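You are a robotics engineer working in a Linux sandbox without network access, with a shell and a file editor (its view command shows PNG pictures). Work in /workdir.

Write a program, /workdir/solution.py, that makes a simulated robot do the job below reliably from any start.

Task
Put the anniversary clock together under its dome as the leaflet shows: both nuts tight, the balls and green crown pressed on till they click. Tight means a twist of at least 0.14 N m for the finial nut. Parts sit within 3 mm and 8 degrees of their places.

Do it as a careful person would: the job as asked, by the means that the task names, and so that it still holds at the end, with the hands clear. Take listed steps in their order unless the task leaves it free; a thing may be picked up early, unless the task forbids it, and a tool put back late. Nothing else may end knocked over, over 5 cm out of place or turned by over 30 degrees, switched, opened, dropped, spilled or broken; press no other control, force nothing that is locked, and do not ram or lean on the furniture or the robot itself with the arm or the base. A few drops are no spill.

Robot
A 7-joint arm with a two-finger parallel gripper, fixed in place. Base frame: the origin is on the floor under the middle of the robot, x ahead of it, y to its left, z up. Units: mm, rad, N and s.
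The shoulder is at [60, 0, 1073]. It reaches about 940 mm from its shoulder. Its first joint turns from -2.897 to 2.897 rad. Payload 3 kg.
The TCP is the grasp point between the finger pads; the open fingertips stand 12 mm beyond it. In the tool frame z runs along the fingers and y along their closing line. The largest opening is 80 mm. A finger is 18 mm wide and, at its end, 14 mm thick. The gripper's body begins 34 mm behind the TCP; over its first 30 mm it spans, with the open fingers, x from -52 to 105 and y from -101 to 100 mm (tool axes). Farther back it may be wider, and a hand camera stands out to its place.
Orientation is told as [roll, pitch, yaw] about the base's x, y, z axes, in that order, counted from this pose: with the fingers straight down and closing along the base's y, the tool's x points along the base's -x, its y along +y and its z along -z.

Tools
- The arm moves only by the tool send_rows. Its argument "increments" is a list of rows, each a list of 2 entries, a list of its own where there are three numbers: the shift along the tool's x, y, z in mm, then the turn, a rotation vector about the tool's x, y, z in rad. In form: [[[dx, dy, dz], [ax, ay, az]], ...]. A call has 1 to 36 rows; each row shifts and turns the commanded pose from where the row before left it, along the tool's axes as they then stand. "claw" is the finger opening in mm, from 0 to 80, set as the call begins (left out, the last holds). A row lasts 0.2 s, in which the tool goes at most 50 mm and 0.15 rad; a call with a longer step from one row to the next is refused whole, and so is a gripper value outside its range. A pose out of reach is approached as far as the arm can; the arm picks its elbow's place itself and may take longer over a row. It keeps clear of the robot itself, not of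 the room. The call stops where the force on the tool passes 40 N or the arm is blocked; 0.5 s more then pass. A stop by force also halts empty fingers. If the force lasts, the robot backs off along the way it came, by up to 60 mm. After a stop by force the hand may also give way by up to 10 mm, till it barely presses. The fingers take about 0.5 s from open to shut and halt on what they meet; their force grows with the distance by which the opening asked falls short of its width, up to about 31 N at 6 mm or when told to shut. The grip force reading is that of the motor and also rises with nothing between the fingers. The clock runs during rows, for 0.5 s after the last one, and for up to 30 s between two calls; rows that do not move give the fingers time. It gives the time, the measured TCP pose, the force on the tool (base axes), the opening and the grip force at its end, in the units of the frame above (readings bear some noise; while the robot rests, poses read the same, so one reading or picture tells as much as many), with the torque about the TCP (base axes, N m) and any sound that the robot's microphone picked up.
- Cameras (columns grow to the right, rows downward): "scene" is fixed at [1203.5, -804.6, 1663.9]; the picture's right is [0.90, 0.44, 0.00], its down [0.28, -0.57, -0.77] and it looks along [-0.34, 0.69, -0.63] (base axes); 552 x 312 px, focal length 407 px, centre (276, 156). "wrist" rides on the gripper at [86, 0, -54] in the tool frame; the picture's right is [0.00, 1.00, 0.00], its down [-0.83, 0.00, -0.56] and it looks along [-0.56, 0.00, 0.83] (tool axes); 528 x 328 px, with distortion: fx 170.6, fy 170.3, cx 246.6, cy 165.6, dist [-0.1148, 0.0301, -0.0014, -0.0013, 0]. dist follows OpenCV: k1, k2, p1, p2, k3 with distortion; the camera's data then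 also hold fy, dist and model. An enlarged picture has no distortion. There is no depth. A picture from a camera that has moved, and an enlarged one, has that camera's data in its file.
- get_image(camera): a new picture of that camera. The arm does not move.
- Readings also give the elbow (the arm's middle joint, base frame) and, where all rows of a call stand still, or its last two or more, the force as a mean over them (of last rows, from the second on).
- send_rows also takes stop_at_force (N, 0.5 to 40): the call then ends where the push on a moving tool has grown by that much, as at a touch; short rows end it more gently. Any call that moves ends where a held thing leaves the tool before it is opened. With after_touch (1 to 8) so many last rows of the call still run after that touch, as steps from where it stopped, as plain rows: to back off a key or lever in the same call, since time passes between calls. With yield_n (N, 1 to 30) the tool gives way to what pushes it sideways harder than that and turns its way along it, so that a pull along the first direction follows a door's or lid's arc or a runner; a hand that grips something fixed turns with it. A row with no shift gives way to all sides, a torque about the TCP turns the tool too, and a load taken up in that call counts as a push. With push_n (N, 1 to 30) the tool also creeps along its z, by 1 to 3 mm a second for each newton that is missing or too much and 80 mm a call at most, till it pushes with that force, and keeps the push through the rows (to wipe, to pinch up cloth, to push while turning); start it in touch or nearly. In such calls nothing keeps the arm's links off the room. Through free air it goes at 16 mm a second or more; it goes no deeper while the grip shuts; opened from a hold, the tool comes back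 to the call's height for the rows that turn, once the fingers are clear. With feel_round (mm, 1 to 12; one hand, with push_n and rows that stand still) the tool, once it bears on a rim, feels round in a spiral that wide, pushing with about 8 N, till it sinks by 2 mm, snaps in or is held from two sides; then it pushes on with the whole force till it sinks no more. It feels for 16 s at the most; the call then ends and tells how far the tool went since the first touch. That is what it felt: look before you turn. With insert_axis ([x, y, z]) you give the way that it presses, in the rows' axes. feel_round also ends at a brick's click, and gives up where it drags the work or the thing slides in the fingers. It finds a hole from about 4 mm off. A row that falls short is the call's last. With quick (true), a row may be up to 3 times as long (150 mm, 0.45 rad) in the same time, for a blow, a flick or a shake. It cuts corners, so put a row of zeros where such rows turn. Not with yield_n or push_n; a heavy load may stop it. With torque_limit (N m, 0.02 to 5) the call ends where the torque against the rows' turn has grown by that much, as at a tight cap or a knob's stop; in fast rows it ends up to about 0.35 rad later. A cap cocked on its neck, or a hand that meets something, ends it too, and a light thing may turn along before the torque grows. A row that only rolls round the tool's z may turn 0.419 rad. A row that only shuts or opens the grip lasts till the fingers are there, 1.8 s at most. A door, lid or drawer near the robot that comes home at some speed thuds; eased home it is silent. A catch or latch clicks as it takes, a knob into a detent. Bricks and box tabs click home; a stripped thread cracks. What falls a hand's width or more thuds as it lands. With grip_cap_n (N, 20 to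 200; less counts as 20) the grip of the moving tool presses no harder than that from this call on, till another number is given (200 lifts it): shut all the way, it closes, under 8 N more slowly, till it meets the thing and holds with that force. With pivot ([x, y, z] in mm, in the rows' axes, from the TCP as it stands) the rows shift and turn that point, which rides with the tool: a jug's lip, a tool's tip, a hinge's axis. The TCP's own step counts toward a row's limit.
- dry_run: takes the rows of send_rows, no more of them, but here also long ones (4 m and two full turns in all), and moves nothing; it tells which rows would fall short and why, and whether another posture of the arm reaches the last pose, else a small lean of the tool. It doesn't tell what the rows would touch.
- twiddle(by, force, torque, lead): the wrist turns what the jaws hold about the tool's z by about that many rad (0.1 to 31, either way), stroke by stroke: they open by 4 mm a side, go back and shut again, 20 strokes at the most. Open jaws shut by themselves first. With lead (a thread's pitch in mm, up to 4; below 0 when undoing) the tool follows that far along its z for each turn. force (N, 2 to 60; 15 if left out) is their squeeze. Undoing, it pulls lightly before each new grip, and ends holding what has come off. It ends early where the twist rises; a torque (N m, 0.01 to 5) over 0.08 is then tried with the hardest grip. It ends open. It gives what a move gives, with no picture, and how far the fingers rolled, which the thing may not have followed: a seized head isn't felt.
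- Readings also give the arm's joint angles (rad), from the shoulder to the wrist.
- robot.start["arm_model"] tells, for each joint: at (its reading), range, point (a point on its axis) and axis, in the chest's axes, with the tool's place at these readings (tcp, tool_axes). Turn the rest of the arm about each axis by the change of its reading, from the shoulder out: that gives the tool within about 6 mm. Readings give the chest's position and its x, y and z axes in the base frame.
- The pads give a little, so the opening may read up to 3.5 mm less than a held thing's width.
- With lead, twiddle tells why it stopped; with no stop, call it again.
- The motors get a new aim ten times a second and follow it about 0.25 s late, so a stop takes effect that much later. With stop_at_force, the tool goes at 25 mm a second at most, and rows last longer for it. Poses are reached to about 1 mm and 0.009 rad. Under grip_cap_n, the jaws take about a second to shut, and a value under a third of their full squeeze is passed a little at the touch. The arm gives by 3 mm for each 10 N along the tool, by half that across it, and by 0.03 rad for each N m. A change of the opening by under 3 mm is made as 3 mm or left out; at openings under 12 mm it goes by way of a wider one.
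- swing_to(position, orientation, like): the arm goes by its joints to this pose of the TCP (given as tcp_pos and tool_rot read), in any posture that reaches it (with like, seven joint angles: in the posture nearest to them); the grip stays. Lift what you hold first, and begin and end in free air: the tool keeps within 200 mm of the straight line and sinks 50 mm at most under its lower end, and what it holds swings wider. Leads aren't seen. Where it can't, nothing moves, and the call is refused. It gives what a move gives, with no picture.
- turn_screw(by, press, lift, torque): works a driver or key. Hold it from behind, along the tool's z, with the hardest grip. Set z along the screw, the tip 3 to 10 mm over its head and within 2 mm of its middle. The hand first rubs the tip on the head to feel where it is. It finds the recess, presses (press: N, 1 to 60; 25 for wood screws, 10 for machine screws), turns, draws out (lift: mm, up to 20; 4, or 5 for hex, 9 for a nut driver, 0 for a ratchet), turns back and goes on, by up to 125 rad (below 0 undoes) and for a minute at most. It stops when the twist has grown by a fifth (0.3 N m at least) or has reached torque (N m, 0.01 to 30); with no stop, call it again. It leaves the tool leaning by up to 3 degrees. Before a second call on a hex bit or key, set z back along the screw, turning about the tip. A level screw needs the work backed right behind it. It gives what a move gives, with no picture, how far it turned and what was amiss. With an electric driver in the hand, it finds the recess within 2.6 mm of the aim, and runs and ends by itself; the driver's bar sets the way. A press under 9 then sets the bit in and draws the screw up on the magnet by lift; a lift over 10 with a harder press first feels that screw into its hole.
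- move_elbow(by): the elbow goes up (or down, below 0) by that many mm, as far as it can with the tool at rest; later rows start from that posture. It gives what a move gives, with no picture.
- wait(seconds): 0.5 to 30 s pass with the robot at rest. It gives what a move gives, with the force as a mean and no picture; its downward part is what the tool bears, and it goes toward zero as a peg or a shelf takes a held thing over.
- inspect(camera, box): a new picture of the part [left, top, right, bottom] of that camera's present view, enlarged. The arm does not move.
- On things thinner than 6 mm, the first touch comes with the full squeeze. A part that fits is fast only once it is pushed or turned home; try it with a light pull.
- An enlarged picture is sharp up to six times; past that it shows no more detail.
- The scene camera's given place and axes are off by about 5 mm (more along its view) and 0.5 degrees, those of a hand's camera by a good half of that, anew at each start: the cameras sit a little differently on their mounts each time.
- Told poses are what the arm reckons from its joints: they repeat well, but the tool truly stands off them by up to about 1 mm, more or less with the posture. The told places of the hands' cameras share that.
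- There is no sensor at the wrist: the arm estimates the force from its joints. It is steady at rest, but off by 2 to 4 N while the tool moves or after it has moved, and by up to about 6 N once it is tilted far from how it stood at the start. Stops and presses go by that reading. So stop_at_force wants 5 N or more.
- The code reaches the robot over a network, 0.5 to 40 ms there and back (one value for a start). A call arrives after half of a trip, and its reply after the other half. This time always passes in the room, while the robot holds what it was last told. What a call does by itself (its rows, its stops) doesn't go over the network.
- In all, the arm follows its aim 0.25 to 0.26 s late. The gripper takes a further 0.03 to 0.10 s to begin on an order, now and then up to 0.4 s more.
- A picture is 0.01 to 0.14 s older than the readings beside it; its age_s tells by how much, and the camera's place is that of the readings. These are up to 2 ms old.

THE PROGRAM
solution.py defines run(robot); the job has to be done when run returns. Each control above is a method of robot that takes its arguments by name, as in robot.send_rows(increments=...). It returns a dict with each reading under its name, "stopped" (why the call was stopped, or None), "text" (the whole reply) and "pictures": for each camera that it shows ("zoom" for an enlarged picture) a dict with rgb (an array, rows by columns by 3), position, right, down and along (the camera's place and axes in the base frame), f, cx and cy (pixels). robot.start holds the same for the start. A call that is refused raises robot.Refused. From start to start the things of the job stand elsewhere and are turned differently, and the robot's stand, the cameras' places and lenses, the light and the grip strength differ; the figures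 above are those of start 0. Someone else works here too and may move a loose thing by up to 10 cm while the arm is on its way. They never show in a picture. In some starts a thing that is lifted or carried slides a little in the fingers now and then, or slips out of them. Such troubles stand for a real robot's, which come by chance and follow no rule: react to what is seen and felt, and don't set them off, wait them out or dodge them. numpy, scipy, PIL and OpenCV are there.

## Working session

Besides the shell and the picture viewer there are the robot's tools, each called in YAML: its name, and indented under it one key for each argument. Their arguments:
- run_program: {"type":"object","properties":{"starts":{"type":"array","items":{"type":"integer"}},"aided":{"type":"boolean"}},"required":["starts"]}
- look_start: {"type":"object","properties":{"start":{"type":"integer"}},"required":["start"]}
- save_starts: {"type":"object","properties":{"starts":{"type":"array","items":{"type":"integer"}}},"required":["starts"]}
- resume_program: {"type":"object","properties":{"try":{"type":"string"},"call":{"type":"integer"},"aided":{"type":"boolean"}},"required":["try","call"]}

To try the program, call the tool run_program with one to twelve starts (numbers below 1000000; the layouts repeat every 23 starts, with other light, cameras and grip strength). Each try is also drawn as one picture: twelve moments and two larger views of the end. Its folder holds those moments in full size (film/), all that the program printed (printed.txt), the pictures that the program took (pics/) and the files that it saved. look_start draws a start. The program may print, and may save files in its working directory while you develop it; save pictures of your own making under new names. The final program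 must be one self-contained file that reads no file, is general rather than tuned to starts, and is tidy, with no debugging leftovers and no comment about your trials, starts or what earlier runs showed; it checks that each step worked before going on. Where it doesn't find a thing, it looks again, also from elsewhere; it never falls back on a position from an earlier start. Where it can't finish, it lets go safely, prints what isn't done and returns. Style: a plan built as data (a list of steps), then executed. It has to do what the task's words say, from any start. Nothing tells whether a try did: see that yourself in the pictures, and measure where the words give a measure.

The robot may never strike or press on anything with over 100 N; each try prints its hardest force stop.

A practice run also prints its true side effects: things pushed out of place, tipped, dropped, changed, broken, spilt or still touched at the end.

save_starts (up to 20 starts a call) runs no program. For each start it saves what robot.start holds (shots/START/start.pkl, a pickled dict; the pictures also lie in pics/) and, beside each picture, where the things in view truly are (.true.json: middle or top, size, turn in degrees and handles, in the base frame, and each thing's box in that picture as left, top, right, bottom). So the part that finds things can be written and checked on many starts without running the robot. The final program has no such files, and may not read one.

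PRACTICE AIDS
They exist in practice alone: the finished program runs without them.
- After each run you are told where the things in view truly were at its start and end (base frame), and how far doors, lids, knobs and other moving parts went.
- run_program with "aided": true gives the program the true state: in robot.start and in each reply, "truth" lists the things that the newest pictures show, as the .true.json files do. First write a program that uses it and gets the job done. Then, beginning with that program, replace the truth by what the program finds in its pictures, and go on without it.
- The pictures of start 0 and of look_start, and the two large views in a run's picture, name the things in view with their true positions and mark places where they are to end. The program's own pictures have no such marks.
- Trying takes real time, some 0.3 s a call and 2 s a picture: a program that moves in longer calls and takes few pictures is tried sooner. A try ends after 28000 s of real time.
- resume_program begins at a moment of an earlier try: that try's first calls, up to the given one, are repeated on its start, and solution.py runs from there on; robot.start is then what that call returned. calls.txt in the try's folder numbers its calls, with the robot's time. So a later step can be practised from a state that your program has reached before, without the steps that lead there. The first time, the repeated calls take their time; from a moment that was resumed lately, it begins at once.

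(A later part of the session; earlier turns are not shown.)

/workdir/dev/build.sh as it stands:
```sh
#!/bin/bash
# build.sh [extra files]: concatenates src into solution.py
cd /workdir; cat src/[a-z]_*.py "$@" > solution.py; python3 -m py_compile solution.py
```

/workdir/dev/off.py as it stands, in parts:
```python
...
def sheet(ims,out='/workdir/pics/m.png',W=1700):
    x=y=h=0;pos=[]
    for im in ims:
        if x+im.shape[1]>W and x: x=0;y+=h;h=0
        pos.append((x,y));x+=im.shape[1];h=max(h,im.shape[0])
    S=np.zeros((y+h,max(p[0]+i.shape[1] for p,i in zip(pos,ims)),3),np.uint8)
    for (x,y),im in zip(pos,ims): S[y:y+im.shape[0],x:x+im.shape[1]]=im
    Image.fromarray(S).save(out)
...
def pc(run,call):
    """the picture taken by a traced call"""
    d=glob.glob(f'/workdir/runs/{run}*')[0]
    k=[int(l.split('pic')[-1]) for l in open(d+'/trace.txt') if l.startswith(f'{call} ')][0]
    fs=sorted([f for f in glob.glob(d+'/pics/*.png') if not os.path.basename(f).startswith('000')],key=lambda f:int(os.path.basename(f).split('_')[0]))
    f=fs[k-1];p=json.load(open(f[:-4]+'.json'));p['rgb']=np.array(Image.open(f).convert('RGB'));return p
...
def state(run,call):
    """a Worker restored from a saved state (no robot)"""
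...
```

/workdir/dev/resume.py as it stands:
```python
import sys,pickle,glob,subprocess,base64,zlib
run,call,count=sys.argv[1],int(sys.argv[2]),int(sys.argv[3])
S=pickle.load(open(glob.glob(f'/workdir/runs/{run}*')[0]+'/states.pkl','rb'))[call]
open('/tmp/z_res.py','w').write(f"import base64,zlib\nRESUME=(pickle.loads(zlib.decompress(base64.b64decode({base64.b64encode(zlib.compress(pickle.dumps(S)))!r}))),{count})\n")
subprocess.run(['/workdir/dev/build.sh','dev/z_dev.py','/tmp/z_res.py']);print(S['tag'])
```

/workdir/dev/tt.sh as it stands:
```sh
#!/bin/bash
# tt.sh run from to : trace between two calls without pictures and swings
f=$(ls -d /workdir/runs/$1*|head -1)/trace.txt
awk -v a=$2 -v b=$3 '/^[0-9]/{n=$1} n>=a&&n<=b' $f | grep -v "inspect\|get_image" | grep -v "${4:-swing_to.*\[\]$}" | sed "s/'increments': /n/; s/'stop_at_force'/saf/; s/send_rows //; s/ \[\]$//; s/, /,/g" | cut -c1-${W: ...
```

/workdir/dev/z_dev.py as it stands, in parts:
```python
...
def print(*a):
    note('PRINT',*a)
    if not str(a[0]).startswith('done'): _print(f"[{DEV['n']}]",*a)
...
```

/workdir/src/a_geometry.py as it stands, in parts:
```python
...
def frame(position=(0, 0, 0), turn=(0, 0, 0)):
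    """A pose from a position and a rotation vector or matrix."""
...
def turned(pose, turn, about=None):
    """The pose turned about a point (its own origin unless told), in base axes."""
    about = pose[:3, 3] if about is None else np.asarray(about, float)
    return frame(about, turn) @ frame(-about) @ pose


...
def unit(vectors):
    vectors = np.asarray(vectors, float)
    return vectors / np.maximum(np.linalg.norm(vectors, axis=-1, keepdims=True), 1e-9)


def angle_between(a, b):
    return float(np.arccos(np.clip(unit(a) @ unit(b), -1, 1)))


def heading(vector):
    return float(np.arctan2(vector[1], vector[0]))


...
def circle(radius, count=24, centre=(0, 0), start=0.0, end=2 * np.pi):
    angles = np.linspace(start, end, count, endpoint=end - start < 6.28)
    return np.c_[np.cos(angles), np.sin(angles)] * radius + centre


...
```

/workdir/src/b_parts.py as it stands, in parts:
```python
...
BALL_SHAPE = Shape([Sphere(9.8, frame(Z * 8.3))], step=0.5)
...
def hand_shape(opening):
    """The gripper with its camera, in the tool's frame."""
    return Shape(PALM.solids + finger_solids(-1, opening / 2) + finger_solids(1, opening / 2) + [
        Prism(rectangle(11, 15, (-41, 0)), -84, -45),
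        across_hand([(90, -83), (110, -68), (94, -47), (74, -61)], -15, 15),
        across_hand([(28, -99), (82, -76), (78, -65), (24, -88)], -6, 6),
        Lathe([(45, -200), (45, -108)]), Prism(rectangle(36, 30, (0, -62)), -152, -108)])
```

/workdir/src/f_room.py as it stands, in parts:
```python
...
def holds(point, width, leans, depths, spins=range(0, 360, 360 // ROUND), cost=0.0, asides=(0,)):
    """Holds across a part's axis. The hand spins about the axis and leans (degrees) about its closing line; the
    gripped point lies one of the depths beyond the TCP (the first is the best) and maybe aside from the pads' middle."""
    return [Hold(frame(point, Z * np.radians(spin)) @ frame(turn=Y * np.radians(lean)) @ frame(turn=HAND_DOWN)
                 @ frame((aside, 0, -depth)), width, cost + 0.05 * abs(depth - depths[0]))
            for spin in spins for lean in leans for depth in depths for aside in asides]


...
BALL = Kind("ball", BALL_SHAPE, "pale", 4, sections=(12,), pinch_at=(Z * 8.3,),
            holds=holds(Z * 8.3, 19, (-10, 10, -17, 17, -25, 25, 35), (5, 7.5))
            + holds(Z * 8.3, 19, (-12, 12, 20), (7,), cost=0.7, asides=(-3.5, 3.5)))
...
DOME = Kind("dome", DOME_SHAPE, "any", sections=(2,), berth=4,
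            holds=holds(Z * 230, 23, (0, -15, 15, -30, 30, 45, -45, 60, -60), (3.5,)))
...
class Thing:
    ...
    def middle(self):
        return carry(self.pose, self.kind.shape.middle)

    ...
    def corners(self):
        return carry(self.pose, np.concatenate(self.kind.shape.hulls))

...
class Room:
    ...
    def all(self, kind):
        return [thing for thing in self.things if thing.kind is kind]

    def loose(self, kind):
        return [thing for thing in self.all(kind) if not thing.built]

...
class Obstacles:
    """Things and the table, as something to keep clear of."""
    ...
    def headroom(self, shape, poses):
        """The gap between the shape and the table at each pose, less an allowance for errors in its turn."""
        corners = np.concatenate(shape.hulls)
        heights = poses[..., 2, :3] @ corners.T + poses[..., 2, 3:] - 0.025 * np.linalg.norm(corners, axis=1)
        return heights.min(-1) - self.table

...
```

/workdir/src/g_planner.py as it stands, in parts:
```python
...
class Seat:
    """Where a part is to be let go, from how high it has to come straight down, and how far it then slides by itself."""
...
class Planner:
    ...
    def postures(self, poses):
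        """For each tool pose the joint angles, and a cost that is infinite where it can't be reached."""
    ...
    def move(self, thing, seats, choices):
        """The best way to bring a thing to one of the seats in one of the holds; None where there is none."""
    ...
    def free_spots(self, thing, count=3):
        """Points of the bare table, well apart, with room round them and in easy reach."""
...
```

```bash
cd /workdir && cat > dev/t1.py <<'EOF'
exec(open('/workdir/dev/off.py').read())
w=state('037_start2',654)
self=w
ball=w.room.loose(BALL)[0]
print(ball.pose, w.room.table)
hole=unit(np.array([0.8,0,-0.6]))
axis, tilt = unit(np.cross(hole, -Z)), angle_between(hole, -Z)
ball.pose = frame([*ball.middle[:2], self.room.table + BALL_SHAPE.solids[0].radius - 8.3], Z * heading(hole))
seats = [Seat(turned(turned(frame(spot + Z * 1.5), axis * min(tilt, most), spot + Z * 9.8), Z * yaw, spot), cost=cost)
         for most, cost in TUMBLES for spot in self.planner.free_spots(ball) for yaw in np.radians(range(0, 360, 45))]
H=holds(Z * 8.3, 19, range(-39, 40, 3), (8,), (0, 180))
g=np.array([h.pose for h in H])
print(w.planner.postures(ball.pose@g)[1])
print(Obstacles([],w.room.table).headroom(hand_shape(30),ball.pose@g))
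print(seats[0].pose)
print(Obstacles([],w.room.table).headroom(hand_shape(30),seats[0].pose@g))
print(w.planner.postures(seats[0].pose@g)[1])
print(w.planner.move(ball,seats,H))
EOF
OMP_NUM_THREADS=1 python3 dev/t1.py
```

```text
[[  0.26  -0.97   0.   280.07]
 [  0.97   0.26   0.   520.12]
 [  0.     0.     1.   741.2 ]
 [  0.     0.     0.     1.  ]] 739.7218864079789
[ inf  inf  inf  inf  inf  inf  inf 1.17 0.52 0.18 0.13 0.08 0.04 0.   0.04 0.07 0.11 0.14 0.17 0.2  0.22 0.25 0.27 0.3  0.32 0.35 0.37  inf  inf 0.32 0.3  0.27 0.25
 0.22 0.2  0.17 0.14 0.11 0.07 0.04 0.   0.04 0.08 0.13 0.17 0.21 0.25 0.29 0.33 0.36 0.39 0.42 0.45 0.48]
[-9.27 -3.61  1.54  1.77  2.01  2.28  2.56  2.86  3.18  3.51  3.86  4.22  4.59  4.98  4.59  4.22  3.86  3.51  3.18  2.86  2.56  2.28  2.01  1.77  1.54  1.34  1.15 -9.27
 -3.61  1.54  1.77  2.01  2.28  2.56  2.86  3.18  3.51  3.86  4.22  4.59  4.98  4.59  4.22  3.86  3.51  3.18  2.86  2.56  2.28  2.01  1.77  1.54  1.34  1.15]
[[  0.6    0.     0.8  273.43]
 [  0.     1.     0.   520.12]
 [ -0.8    0.     0.6  744.54]
 [  0.     0.     0.     1.  ]]
[   3.27    2.95    2.65    2.36    2.09    1.84    1.61    1.39    1.2     1.04    0.89    0.69    0.48   -1.76   -5.6    -9.4   -13.15  -16.85  -20.47  -24.02  -27.48
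  -30.85  -34.11  -37.25  -40.26  -43.3   -48.08 -106.2  -102.29  -98.07  -93.57  -88.8   -83.76  -78.48  -72.96  -67.23  -61.29  -55.17  -48.88  -42.43  -35.85  -29.74
  -24.33  -18.83  -13.26   -7.63   -1.96    1.61    1.84    2.09    2.36    2.65    2.95    3.27]
[0.16 0.19 0.21 0.24 0.27 0.29 0.32 0.34 0.36 0.39 0.41 0.44 0.46  inf  inf  inf  inf  inf  inf  inf  inf  inf  inf  inf  inf  inf  inf  inf  inf  inf  inf  inf  inf
  inf  inf  inf  inf  inf  inf  inf  inf  inf  inf  inf  inf  inf  inf 0.32 0.29 0.27 0.24 0.21 0.19 0.16]
Move(hold=Hold(pose=array([[-1.  ,  0.  ,  0.05, -0.42],
       [ 0.  ,  1.  ,  0.  ,  0.  ],
       [-0.05,  0.  , -1.  , 16.29],
       [ 0.  ,  0.  ,  0.  ,  1.  ]]), width=19, cost=0.0), seat=Seat(pose=array([[  0.42,  -0.71,   0.57, 275.37],
       [  0.42,   0.71,   0.57, 515.43],
       [ -0.8 ,   0.  ,   0.6 , 744.54],
       [  0.  ,   0.  ,   0.  ,   1.  ]]), travel=0.0, cost=0, slide=0.0), take=Access(pose=array([[ -1.  ,   0.  ,   0.05, 279.65],
       [  0.  ,   1.  ,   0.  , 520.12],
       [ -0.05,   0.  ,  -1.  , 757.51],
       [  0.  ,   0.  ,   0.  ,   1.  ]]), angles=array([ 1.17,  0.61, -0.  ,  2.14, -0.13,  0.38,  1.29]), opening=33, cost=0.0), put=Access(pose=array([[ -0.45,  -0.71,  -0.54, 284.41],
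       [ -0.45,   0.71,  -0.54, 524.47],
       [  0.77,   0.  ,  -0.64, 754.65],
       [  0.  ,   0.  ,   0.  ,   1.  ]]), angles=array([1.08, 1.1 , 0.  , 1.19, 0.23, 1.7 , 0.22]), opening=33, cost=0.0), cost=np.float64(0.5962306716716557))
```

```bash
cd /workdir && W=230 dev/tt.sh 037_start1 560 604 xxxx | cut -c1-260
```

```text
560 {n2,'claw': 33.0} -> 1018.8 [250.0,489.0,864.1] [-0.004,-0.009,2.291] F[-1.9,0.4,-0.6] w33.4
561 {n6} -> 1020.7 [249.7,488.5,935.0] [-0.005,-0.009,2.29] F[-0.3,-0.7,0.4] w33.4
562 swing_to {} -> 1022.2 [292.7,467.5,958.6] [0.003,0.026,2.222] F[-1.4,1.1,-1.3] w33.4
563 swing_to {} -> 1023.8 [326.8,448.9,1000.4] [0.0,0.005,2.163] F[-1.3,0.4,0.6] w33.4
565 swing_to {} -> 1027.6 [321.6,529.8,1001.4] [-0.002,-0.002,-2.031] F[-2.1,-0.5,2.1] w33.4
   # update base 2 True [0.75,0.78] [298.04,489.89,739.59] ERR [1.0,-0.1,-0.9] tilt 0/0 yaw 1/1.0
   # height nut 0.5 ERR [1.1,-0.3,-1.3] tilt 0/0 yaw -44/154.0
   # PRINT done: screw nut 1 tight
   # end screw nut 1 tight True 425s real 14s cpu
   # ===== screw nut 2 tight
   # STATE 567
568 swing_to {} -> 1029.8 [318.5,532.1,1001.0] [-0.002,-0.002,-2.025] F[-1.1,-1.7,2.0] w33.4
570 swing_to {} -> 1034.4 [301.0,443.3,1000.4] [0.0,-0.002,1.641] F[-0.2,0.3,-0.9] w33.4
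   # update base 2 True [0.79,0.79] [298.12,490.09,739.48] ERR [1.1,0.1,-1.0] tilt 0/0 yaw 1/1.0
572 swing_to {} -> 1037.9 [338.6,584.3,982.4] [-0.114,-0.08,0.838] F[-2.2,-1.5,0.0] w33.4
573 swing_to {} -> 1040.1 [346.8,703.1,927.3] [-0.002,-0.302,0.005] F[-1.5,-1.7,0.9] w33.4
577 swing_to {} -> 1046.2 [433.3,703.3,929.5] [0.0,0.302,-3.127] F[-0.8,-0.4,0.7] w33.4
578 swing_to {} -> 1047.3 [433.5,703.6,889.7] [0.0,0.302,-3.13] F[-1.9,-2.7,-0.5] w33.4
   # update nut 2 True [0.67,0.69] [471.01,703.76,748.83] ERR [1.0,-0.2,-0.2] tilt 90/90 yaw 180/-90.0
   # update dome 2 True [0.82,0.8] [555.1,614.13,739.59] ERR [0.1,0.1,-0.3] tilt 0/0 yaw 0/78.0
   # update leaflet 2 True [0.81,0.97] [287.79,738.4,738.79] 
   # move nut 0.1s None
   # move nut 0.6s None
582 swing_to {} -> 1051.1 [404.7,650.2,943.9] [0.0,0.302,-3.13] F[-1.7,-1.3,0.0] w33.4
583 swing_to {} -> 1052.7 [364.2,573.2,980.2] [-0.002,0.302,-3.131] F[-0.4,-0.1,-0.3] w33.4
584 swing_to {} -> 1055.1 [472.0,467.3,1084.5] [0.002,-0.002,1.414] F[-0.2,-1.3,1.6] w33.4
585 swing_to {} -> 1057.0 [545.1,550.6,1083.8] [0.0,0.0,1.415] F[-0.5,-0.1,-0.3] w33.4
587 swing_to {} -> 1060.7 [429.0,633.8,1054.7] [0.0,-0.302,-0.16] F[-1.3,0.0,-0.5] w33.4
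   # update dome 2 True [0.78,0.81] [555.47,613.72,739.74] ERR [0.5,-0.3,-0.1] tilt 0/0 yaw 0/78.0
   # move dome 0.2s ('cost',0.38,'slide',0.0,'open',37,37,'take z',[0.13,0.22,-0.97],'put z',[-0.18,0.18,-0.97],'in tool',[59.5,0.0,225.7])
589 {n2,'claw': 37.0} -> 1062.4 [429.0,633.8,1054.8] [0.0,-0.302,-0.159] F[-1.5,-0.2,-0.3] w37.4
590 swing_to {} -> 1064.1 [373.4,538.7,1054.6] [0.002,-0.302,-0.159] F[-0.9,-0.6,-0.7] w37.4
591 swing_to {} -> 1067.2 [462.4,495.2,1040.7] [0.005,-0.263,1.049] F[-0.3,-0.4,0.8] w37.4
592 swing_to {} -> 1069.1 [546.1,597.3,1040.7] [0.005,-0.26,1.047] F[1.4,-0.1,0.1] w37.4
   # update dome 1 True [0.79] [555.86,613.06,740.19] ERR [0.9,-0.9,0.3] tilt 0/0 yaw 0/78.0
594 {n3} -> 1070.8 [552.3,606.9,997.3] [0.004,-0.262,1.047] F[-0.9,1.0,-0.5] w37.4
595 {n7,saf: 8.0} -> 1072.9 [554.8,612.1,974.6] [0.004,-0.263,1.047] F[-1.2,-1.4,0.9] w37.4
596 {n2,'claw': 0.0} -> 1074.2 [554.8,612.2,974.1] [0.004,-0.263,1.047] F[-0.5,-0.7,0.3] w23.7
597 {n5} -> 1075.8 [555.0,612.6,1024.4] [0.004,-0.262,1.047] F[-1.4,-0.7,-2.7] w23.7
598 swing_to {} -> 1077.0 [555.1,612.7,1075.2] [0.004,-0.262,1.047] F[1.4,0.5,-3.5] w23.7
599 swing_to {} -> 1079.4 [208.8,699.2,1098.1] [0.0,-0.262,1.489] F[0.7,1.9,-5.5] w23.7
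600 swing_to {} -> 1081.8 [-99.3,600.7,1098.6] [0.0,-0.26,1.922] F[0.3,-0.9,-4.3] w23.7
601 swing_to REFUSED it found no way there; nothing moved
602 {n23} -> 1090.8 [-281.3,385.9,1074.6] [0.005,-0.264,2.358] F[-1.2,0.0,-4.6] w23.7
603 swing_to REFUSED it found no way there; nothing moved
604 {n36} -> 1094.9 [-303.5,342.8,974.8] [0.028,-0.035,2.451] F[-1.5,-0.5,-3.2] w23.9 ['stopped in row 16: the force on the tool passed its limit at 53 N (the readings are from after the stop); the commanded pose is now the measur
   # PRINT trouble (screw nut 2 tight): the arm was stopped on its way (stopped in row 16: the force on the tool passed its limit at 53 N (the readings are from after the stop); the commanded pose is now the measured one)
   # STATE 604
   # move dome 0.0s ('cost',0.34,'slide',0.0,'open',23,37,'take z',[-0.04,0.0,-1.0],'put z',[-0.13,0.22,-0.97],'in tool',[59.6,-0.9,226.2])
   # PRINT trouble (screw nut 2 tight): there is no clear way for the arm
   # STATE 604
   # move dome 0.0s ('cost',0.34,'slide',0.0,'open',23,37,'take z',[-0.04,0.0,-1.0],'put z',[-0.13,0.22,-0.97],'in tool',[59.6,-0.9,226.2])
   # PRINT trouble (screw nut 2 tight): there is no clear way for the arm
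   # STATE 604
   # move dome 0.0s ('cost',0.34,'slide',0.0,'open',23,37,'take z',[-0.04,0.0,-1.0],'put z',[-0.13,0.22,-0.97],'in tool',[59.6,-0.9,226.2])
   # PRINT trouble (screw nut 2 tight): there is no clear way for the arm
   # STATE 604
   # move dome 0.0s ('cost',0.34,'slide',0.0,'open',23,37,'take z',[-0.04,0.0,-1.0],'put z',[-0.13,0.22,-0.97],'in tool',[59.6,-0.9,226.2])
   # PRINT trouble (screw nut 2 tight): there is no clear way for the arm
   # STATE 604
   # move dome 0.0s ('cost',0.34,'slide',0.0,'open',23,37,'take z',[-0.04,0.0,-1.0],'put z',[-0.13,0.22,-0.97],'in tool',[59.6,-0.9,226.2])
   # PRINT trouble (screw nut 2 tight): there is no clear way for the arm
   # STATE 604
   # move dome 0.0s ('cost',0.34,'slide',0.0,'open',23,37,'take z',[-0.04,0.0,-1.0],'put z',[-0.13,0.22,-0.97],'in tool',[59.6,-0.9,226.2])
   # PRINT trouble (screw nut 2 tight): there is no clear way for the arm
   # STATE 604
   # move dome 0.0s ('cost',0.34,'slide',0.0,'open',23,37,'take z',[-0.04,0.0,-1.0],'put z',[-0.13,0.22,-0.97],'in tool',[59.6,-0.9,226.2])
   # PRINT trouble (screw nut 2 tight): there is no clear way for the arm
   # end screw nut 2 tight False 57s real 4s cpu
   # move dome 0.0s ('cost',0.34,'slide',0.0,'open',23,37,'take z',[-0.04,0.0,-1.0],'put z',[-0.13,0.22,-0.97],'in tool',[59.6,-0.9,226.2])
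   # PRINT could not stand clear: there is no clear way for the arm
   # PRINT not done: screw nut 2 tight; stand the movement on the platform; press the crown onto the movement; set the dome over the clock; stand clear
```

```bash
cd /workdir && ls runs/037_start1 runs/037_start1/film | head -40; grep -n "^59[89]\|^60[0-4]" runs/037_start1/calls.txt | cut -c1-700
```

```text
runs/037_start1:
calls.txt
film
film.png
looks.pkl
pics
printed.txt
solution.py
states.pkl
trace.txt

runs/037_start1/film:
00_0s.png
01_25s.png
02_86s.png
03_122s.png
04_176s.png
05_231s.png
06_333s.png
07_413s.png
08_582s.png
09_726s.png
10_998s.png
11_1095s.png
```

View /workdir/runs/037_start1/film.png

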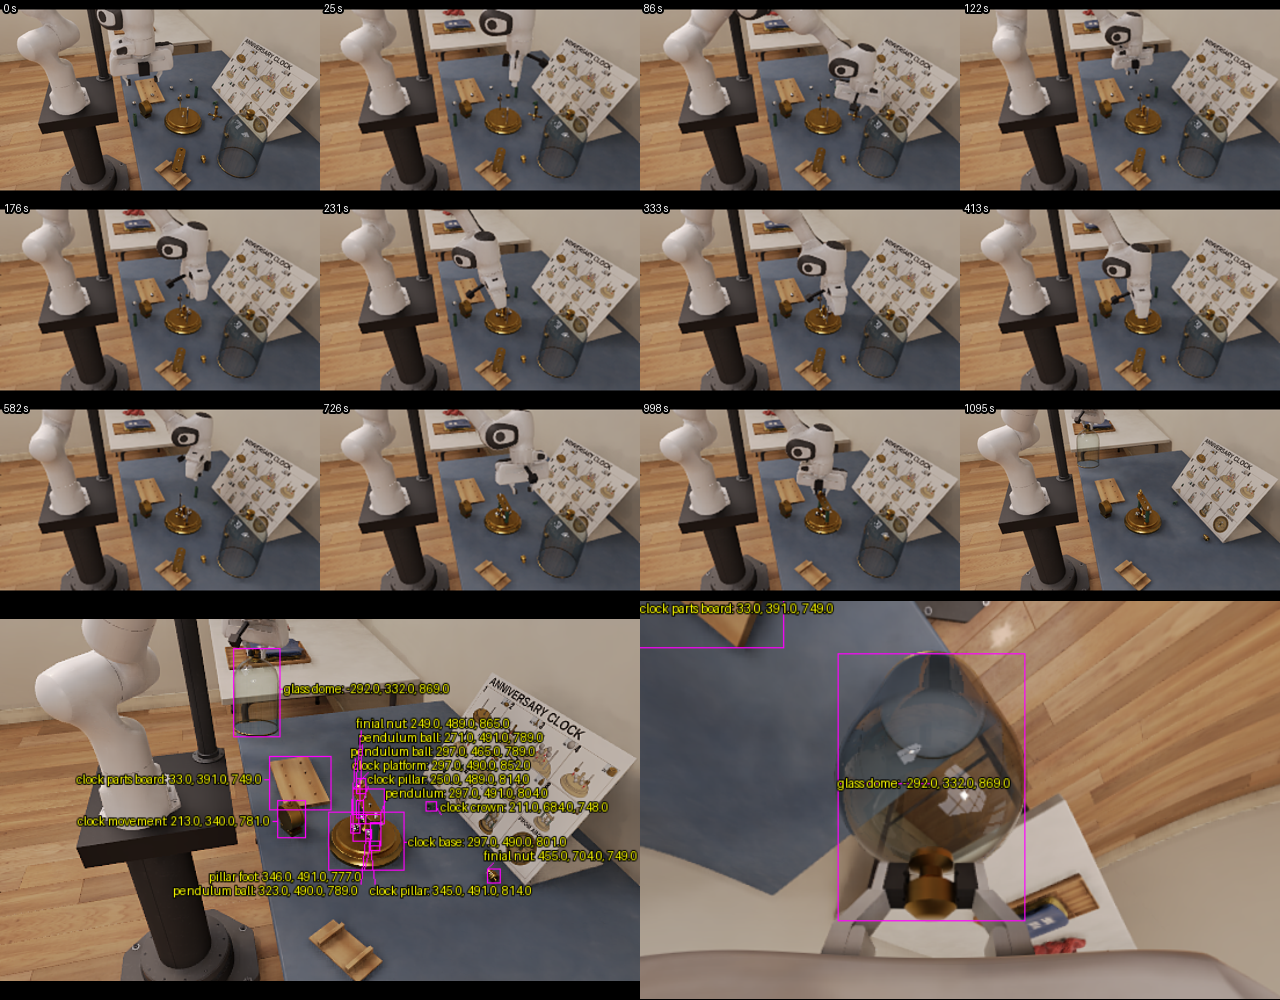

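```bash
cd /workdir && tail -12 runs/037_start1/calls.txt | cut -c1-500; cat runs/037_start1/printed.txt | tail -5 | cut -c1-300
```

```text
586 1067.2 s swing_to
587 1069.1 s swing_to
588 1069.3 s inspect
589 1070.8 s send_rows
590 1072.9 s send_rows
591 1074.2 s send_rows
592 1075.8 s send_rows
593 1077.0 s swing_to
594 1079.4 s swing_to
595 1081.8 s swing_to
596 1090.8 s send_rows
597 1094.9 s send_rows
[604] trouble (screw nut 2 tight): there is no clear way for the arm
[604] trouble (screw nut 2 tight): there is no clear way for the arm
[604] could not stand clear: there is no clear way for the arm
[604] not done: screw nut 2 tight; stand the movement on the platform; press the crown onto the movement; set the dome over the clock; stand clear
calls 604 pics 215 real 1814s cpu 181s
```

```bash
cd /workdir && cat > dev/t1.py <<'EOF'
exec(open('/workdir/dev/off.py').read())
ims=[]
for run,call in (('037_start1',567),('037_start0',44),('037_start2',41),('037_start3',40),('037_start4',40),('037_start11',40)):
    w=state(run,call)
    P=w.room.bare_points
    im=np.full((500,560,3),255,np.uint8)
    px=lambda p:(int(200+p[0]/3),int(400-p[1]/3))
    for p in P: cv2.circle(im,px(p),2,(0,0,255),-1)
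    for t in w.room.things:
        cv2.polylines(im,[np.int32([px(p) for p in cv2.convexHull(np.float32(t.corners[:,:2]))[:,0]])],True,(0,0,0))
    for k in(DOME,BALL):
        for p in w.planner.free_spots(w.room.all(k)[0]): cv2.circle(im,px(p),6,(255,0,0) if k is DOME else (0,160,0),2);print(run,k.name,p)
    cv2.circle(im,px(w.arm.joints.shoulder),8,(0,0,0),2);cv2.putText(im,run,(4,16),0,.6,(0,0,0))
    print(np.degrees(w.eyes.sector),w.arm.joints.shoulder)
    ims.append(im)
sheet(ims)
EOF
OMP_NUM_THREADS=1 python3 dev/t1.py
```

```text
  File "/workdir/dev/t1.py", line 4, in <module>
    w=state(run,call)
  File "<string>", line 122, in state
KeyError: 567
```

View /workdir/pics/m.png

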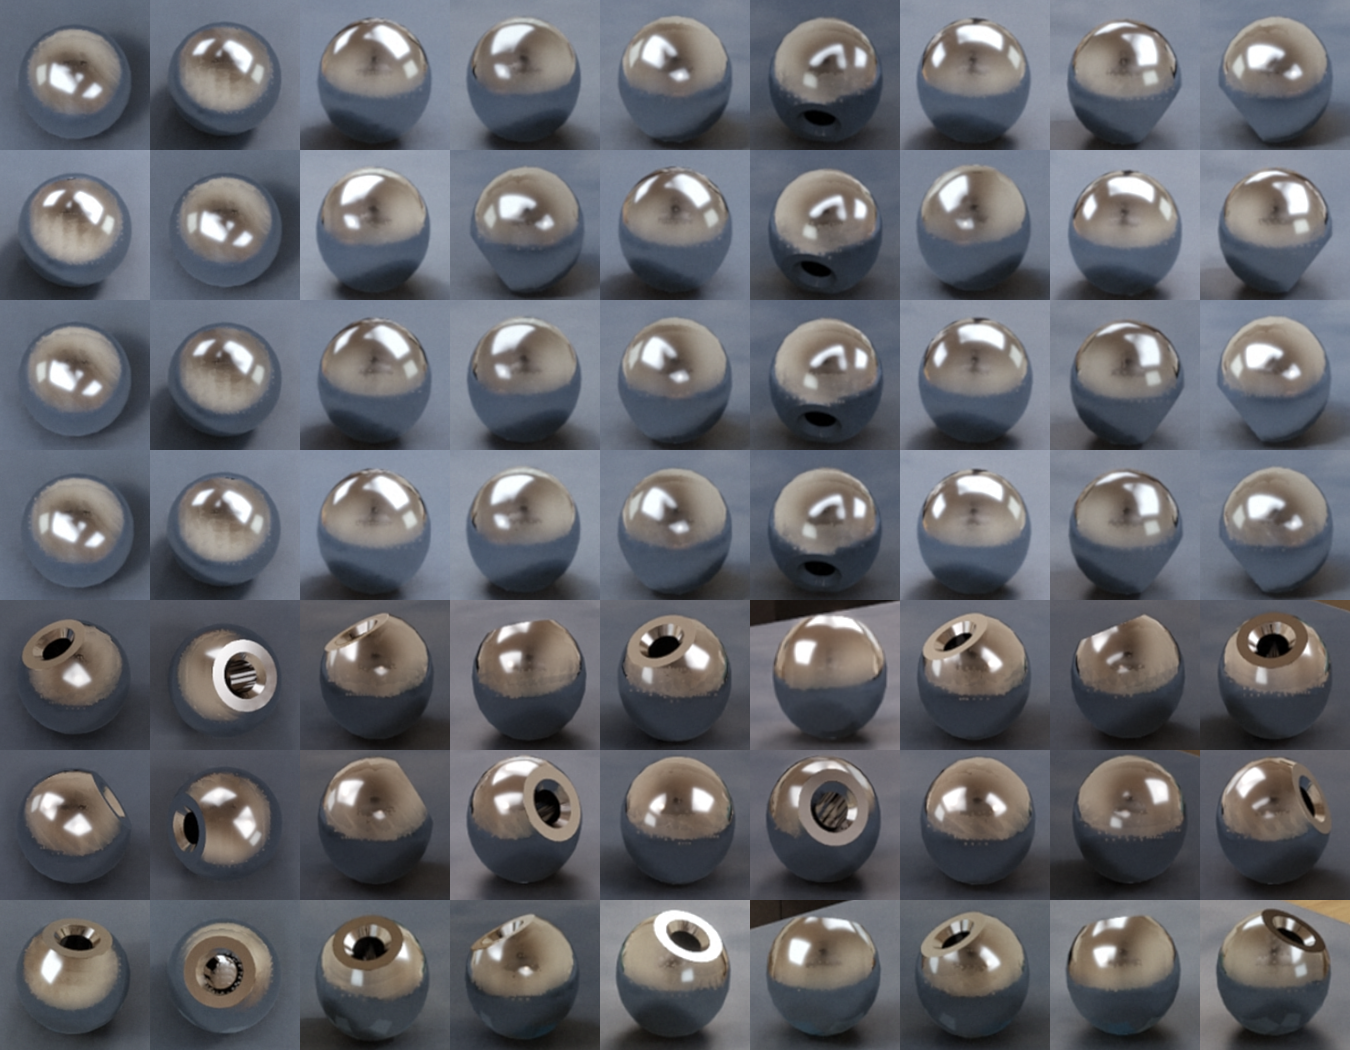

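```bash
cd /workdir && sed -i "s#glob.glob(f'/workdir/runs/{run}\*')\[0\]#sorted(glob.glob(f'/workdir/runs/{run}*'))[0]#" dev/off.py dev/resume.py && OMP_NUM_THREADS=1 python3 dev/t1.py
```

```text
037_start1 dome [-282.22  385.67  739.31]
037_start1 dome [-282.22  595.67  739.31]
037_start1 dome [-222.22  655.67  739.31]
037_start1 ball [-252.22  415.67  739.31]
037_start1 ball [-192.22  475.67  739.31]
037_start1 ball [ 47.78 565.67 739.31]
[ 34. 118.] [  60.1   -0.1 1073.1]
037_start0 dome [192.72 510.75 739.14]
037_start0 dome [432.72 750.75 739.14]
037_start0 dome [492.72 810.75 739.14]
037_start0 ball [252.72 480.75 739.14]
037_start0 ball [252.72 570.75 739.14]
037_start0 ball [312.72 630.75 739.14]
[-12.  74.] [  60.     0.1 1073. ]
037_start2 dome [160.07 550.12 739.72]
037_start2 dome [400.07 790.12 739.72]
037_start2 dome [220.07 610.12 739.72]
037_start2 ball [130.07 520.12 739.72]
037_start2 ball [220.07 520.12 739.72]
037_start2 ball [220.07 610.12 739.72]
[-20.  76.] [  60.     0.  1072.9]
037_start3 dome [779.73   4.84 739.  ]
037_start3 dome [839.73  64.84 739.  ]
037_start3 dome [839.73 154.84 739.  ]
037_start3 ball [689.73  64.84 739.  ]
037_start3 ball [749.73   4.84 739.  ]
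037_start3 ball [419.73 334.84 739.  ]
[10. 94.] [  60.2   -0.1 1072.8]
037_start4 dome [846.94 -62.92 739.46]
037_start4 dome [906.94  -2.92 739.46]
037_start4 dome [936.94  87.08 739.46]
037_start4 ball [ 66.94 657.08 739.46]
037_start4 ball [726.94  27.08 739.46]
037_start4 ball [126.94 717.08 739.46]
[-6. 86.] [  59.8    0.  1073. ]
037_start11 dome [688.67 -29.91 738.96]
037_start11 dome [898.67 150.09 738.96]
037_start11 dome [898.67 240.09 738.96]
037_start11 ball [568.67  90.09 738.96]
037_start11 ball [688.67 -29.91 738.96]
037_start11 ball [-61.33 720.09 738.96]
[ 10. 102.] [  59.9     0.09 1072.9 ]
```

View /workdir/pics/m.png

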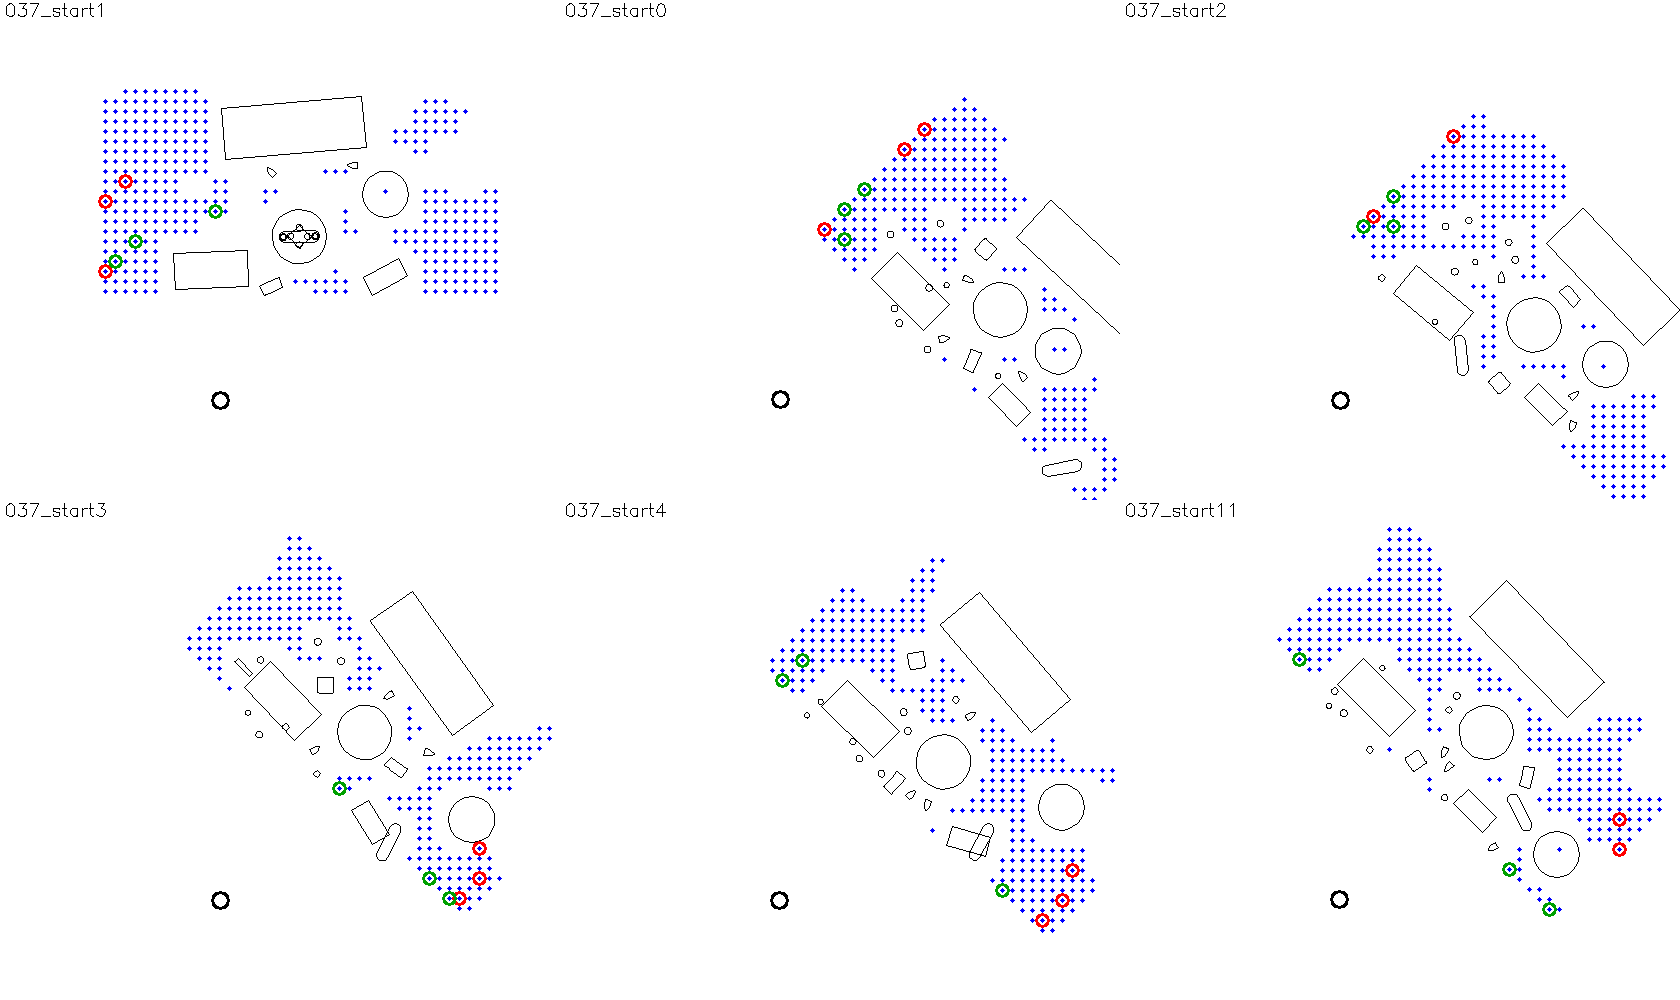

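```bash
cd /workdir && dev/build.sh dev/z_dev.py; diff runs/037_start2/solution.py solution.py | head -30; grep -h "REFUSED" runs/03[4-7]*/trace.txt | cut -d' ' -f2- | sort | uniq -c; grep -c swing_to runs/037_start0/trace.txt; W=200 dev/tt.sh 037_start2 345 440 | grep "#" | grep -v "update" | cut -c1-250
```

```text
     22 swing_to REFUSED it found no way there; nothing moved
359
   # held ball [0.59] in tool [0.69,-0.15,13.78] [-0.17,0.0,-0.98] ERR [-0.1,-1.4,-0.2] tilt 0/52 yaw 161/-93.0
   # move ball 0.0s ('cost',0.24,'slide',0.0,'open',19,33,'take z',[0.13,0.12,-0.99],'put z',[-0.12,0.12,-0.98],'in tool',[0.7,-0.2,13.8])
   # lower -> -0.89 ERR [-4.2,-37.9,43.5] tilt 0/0 yaw 161/141.0
   # hole [0.21,0.97,-0.14] ERR [0.1,1.4,1.1] tilt 0/81 yaw -105/-9.0
   # move ball 0.0s None
   # move ball 0.5s ('cost',0.15,'slide',0.0,'open',33,33,'take z',[-0.08,-0.15,-0.98],'put z',[-0.09,-0.15,-0.98],'in tool',[1.4,-0.0,13.2])
   # lower -> -0.15 ERR [0.1,1.0,1.2] tilt 0/81 yaw 78/-12.0
```

```bash
cd /workdir && W=220 dev/tt.sh 037_start4 288 400 | grep -v "update [cdfnmplb][^a]" | cut -c1-230 | head -70
```

```text
288 {n9} -> 484.9 [571.8,433.7,883.5] [-0.004,0.002,-2.356] F[0.5,0.3,-1.0] w0.0
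   # PRINT done: press ball 1 onto the pendulum
   # end press ball 1 onto the pendulum True 162s real 17s cpu
   # ===== press ball 2 onto the pendulum
   # STATE 288
   # move ball 1.3s ('cost',0.38,'slide',0,'open',33,33,'take z',[-0.09,-0.15,-0.98],'put z',[0.11,0.11,-0.99],'in tool',[1.4,-0.0,13.2])
   # move ball 0.6s ('cost',0.39,'slide',0,'open',33,33,'take z',[0.09,-0.15,-0.98],'put z',[0.11,0.11,-0.99],'in tool',[-1.4,-0.0,13.2])
   # move ball 1.1s None
   # update ball 2 True [0.75,0.76] [301.38,422.01,740.67] ERR [0.4,1.0,0.7] tilt 0/0 yaw 0/26.0
   # update ball 2 True [0.76,0.77] [281.3,472.05,740.83] ERR [0.3,0.1,0.8] tilt 0/0 yaw 0/-83.0
   # move ball 1.9s ('cost',0.46,'slide',0,'open',33,33,'take z',[-0.17,-0.04,-0.98],'put z',[0.11,0.11,-0.99],'in tool',[1.4,-0.0,13.2])
304 {n2,'claw': 33.0} -> 512.1 [293.4,416.7,837.5] [-0.002,0.002,-2.084] F[-0.2,0.7,0.0] w33.1
   # update ball 1 True [0.84] [302.97,422.45,740.63] ERR [2.0,1.5,0.6] tilt 0/0 yaw 0/26.0
   # update ball 1 True [0.83] [283.14,472.38,740.8] ERR [2.1,0.4,0.8] tilt 0/0 yaw 0/-83.0
310 {n3} -> 516.6 [307.9,424.2,778.5] [0.0,-0.178,-2.876] F[0.0,1.2,-0.6] w33.1
311 {n7,saf: 8.0} -> 518.7 [303.8,421.6,753.5] [0.0,-0.178,-2.876] F[-1.1,0.7,-0.5] w33.1
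312 {n2,'claw': 0.0} -> 520.0 [303.8,421.5,753.5] [0.0,-0.178,-2.876] F[-1.2,0.4,-0.5] w17.6
313 {n5} -> 521.4 [303.3,421.5,794.1] [0.0,-0.177,-2.876] F[-0.6,-0.7,0.2] w0.0 ['stopped in row 5: the held thing left the tool; the commanded pose is now the measured one']
   # PRINT trouble (press ball 2 onto the pendulum): the ball slipped out of the fingers
   # STATE 313
314 {n2,'claw': 80.0} -> 523.0 [303.5,421.4,794.2] [0.0,-0.178,-2.876] F[-0.4,-0.7,0.2] w79.9
   # move ball 0.6s ('cost',0.39,'slide',0,'open',33,33,'take z',[0.09,-0.15,-0.98],'put z',[0.11,0.11,-0.99],'in tool',[-1.4,-0.0,13.2])
   # move ball 1.9s ('cost',1.44,'slide',0,'open',33,33,'take z',[-0.15,-0.15,-0.98],'put z',[0.14,0.13,-0.98],'in tool',[5.2,-0.0,15.1])
   # move ball 0.7s ('cost',0.32,'slide',0,'open',33,33,'take z',[-0.09,-0.15,-0.98],'put z',[0.11,0.11,-0.99],'in tool',[1.4,-0.0,13.2])
   # update ball 2 True [0.71,0.59] [259.27,434.13,740.72] ERR [-0.7,1.1,0.7] tilt 0/81 yaw 0/89.0
   # update ball 2 True [0.65,0.84] [280.63,472.19,740.72] ERR [-0.4,0.2,0.7] tilt 0/0 yaw 0/-83.0
   # move ball 0.7s ('cost',0.32,'slide',0,'open',33,33,'take z',[-0.09,-0.15,-0.98],'put z',[0.11,0.11,-0.99],'in tool',[1.4,-0.0,13.2])
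346 {n2,'claw': 33.0} -> 562.8 [260.9,442.4,837.7] [0.0,0.0,1.145] F[-1.4,-0.6,-0.8] w33.1
   # update ball 1 True [0.71] [259.94,435.27,740.84] ERR [-0.1,2.3,0.8] tilt 0/81 yaw 0/89.0
   # update ball 1 True [0.7] [281.63,473.69,740.56] ERR [0.6,1.7,0.6] tilt 0/0 yaw 0/-83.0
350 {n3} -> 569.8 [262.6,439.8,779.2] [0.0,-0.173,-2.096] F[0.1,0.8,-0.1] w33.1
351 {n7,saf: 8.0} -> 571.9 [260.2,436.2,754.3] [0.0,-0.173,-2.096] F[0.1,0.1,-0.3] w33.1
352 {n2,'claw': 0.0} -> 573.2 [260.2,436.2,754.3] [0.0,-0.173,-2.096] F[0.1,0.1,-0.3] w18.4
353 {n5} -> 574.9 [260.5,436.0,803.4] [0.0,-0.175,-2.096] F[0.0,0.3,-0.4] w18.4
   # held ball [0.81] in tool [1.29,0.01,13.69] [-0.17,0.0,-0.99] ERR [0.4,2.2,0.5] tilt 0/81 yaw 0/89.0
   # move ball 0.1s ('cost',0.25,'slide',0,'open',19,33,'take z',[-0.09,-0.15,-0.98],'put z',[0.11,0.1,-0.99],'in tool',[1.3,0.0,13.7])
   # held ball [0.77] in tool [0.93,-0.02,13.93] [-0.17,0.0,-0.99] ERR [0.1,-0.2,0.5] tilt 1/81 yaw 163/-108.0
360 {n4,saf: 8.0} -> 585.2 [530.3,394.0,807.1] [0.0,-0.16,0.752] F[-0.2,-0.6,-0.8] w18.4
361 {n1,saf: 8.0} -> 586.1 [530.4,394.0,805.9] [0.0,-0.16,0.752] F[-0.4,-0.8,-0.8] w18.4
362 {n8,saf: 8.0} -> 588.4 [531.0,394.3,802.2] [-0.002,-0.16,0.752] F[-1.5,-1.0,-1.7] w18.4 ["stopped in row 8: the force on the tool changed by as much as was asked; the commanded pose now lies on the row's line,as far 
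363 {n5} -> 590.1 [530.3,393.0,837.3] [0.004,-0.167,0.743] F[-0.2,-0.8,-1.7] w18.4
   # move ball 0.0s ('cost',0.22,'slide',0.0,'open',19,33,'take z',[0.12,0.12,-0.99],'put z',[-0.17,-0.04,-0.99],'in tool',[0.9,-0.0,13.9])
367 {n4,saf: 8.0} -> 599.3 [518.6,207.4,762.5] [0.003,-0.171,-2.885] F[-0.6,-1.5,-0.7] w18.4
368 {n1,saf: 8.0} -> 600.2 [518.5,207.4,762.7] [0.003,-0.171,-2.885] F[-0.6,-1.4,-0.7] w18.4
369 {n7,saf: 8.0} -> 602.3 [517.7,207.5,754.2] [0.003,-0.171,-2.885] F[-2.2,-0.9,1.2] w18.4
370 {n1} -> 603.2 [517.6,207.5,754.2] [0.003,-0.171,-2.885] F[-1.6,-0.8,-1.0] w18.4
   # lower -> -0.61 ERR [-38.6,-36.0,43.4] tilt 0/0 yaw 163/82.0
371 {n2,'claw': 33.0} -> 604.8 [517.6,207.5,754.2] [0.003,-0.171,-2.885] F[-1.6,-0.7,-1.2] w33.1
372 {n6} -> 606.7 [529.3,210.6,823.8] [0.003,-0.171,-2.885] F[-0.8,-0.1,-0.6] w33.1
   # update ball 2 True [0.74,0.54] [515.67,206.83,740.71] ERR [-0.3,0.8,0.7] tilt 0/81 yaw -45/43.0
```

```bash
cd /workdir && cat > dev/t1.py <<'EOF'
exec(open('/workdir/dev/off.py').read())
w=state('037_start2',654)
self=w
ball=w.room.loose(BALL)[0]
hole=unit(np.array([0.21,0.97,-0.14]))
axis, tilt = unit(np.cross(hole, -Z)), angle_between(hole, -Z)
ball.pose = frame([*ball.middle[:2], self.room.table + BALL_SHAPE.solids[0].radius - 8.3], Z * heading(hole))
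seats = [Seat(turned(turned(frame(spot + Z * 1.5), axis * min(tilt, most), spot + Z * 9.8), Z * yaw, spot), cost=cost)
         for most, cost in TUMBLES for spot in self.planner.free_spots(ball) for yaw in np.radians(range(0, 360, 45))]
H=holds(Z * 8.3, 19, range(-39, 40, 3), (8,), (0, 180))
g=np.array([h.pose for h in H])
print(w.planner.postures(ball.pose@g)[1])
print(seats[0].pose)
print(Obstacles([],w.room.table).headroom(hand_shape(30),seats[0].pose@g))
print(w.planner.move(ball,seats,H))
EOF
OMP_NUM_THREADS=1 python3 dev/t1.py
```

```text
[ inf  inf 2.46 1.78 1.26 0.9  0.7  0.57 0.48 0.34 0.22 0.11 0.03 0.   0.02 0.05 0.07 0.09 0.11 0.14 0.16 0.18 0.2  0.22 0.24 0.27 0.29  inf  inf 0.25 0.23 0.21 0.19
 0.17 0.15 0.13 0.12 0.11 0.1  0.1  0.12 0.22 0.45 0.89 1.81 1.95 0.79 0.7  0.9  1.26 1.79 2.47  inf  inf]
[[  0.97  -0.12   0.19 278.46]
 [ -0.12   0.43   0.89 512.71]
 [ -0.19  -0.89   0.41 746.15]
 [  0.     0.     0.     1.  ]]
[-67.24 -66.68 -66.16 -65.69 -65.27 -65.25 -65.67 -66.13 -66.65 -67.21 -67.82 -68.47 -69.17 -69.9  -70.67 -71.49 -72.33 -73.21 -74.11 -75.05 -76.01 -76.98 -77.98 -79.
 -80.03 -81.07 -82.13 -82.13 -81.07 -80.03 -79.   -77.98 -76.98 -76.01 -75.05 -74.11 -73.21 -72.33 -71.49 -70.67 -69.9  -69.17 -68.47 -67.82 -67.21 -66.65 -66.13 -65.67
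 -65.25 -65.27 -65.69 -66.16 -66.68 -67.24]
None
```

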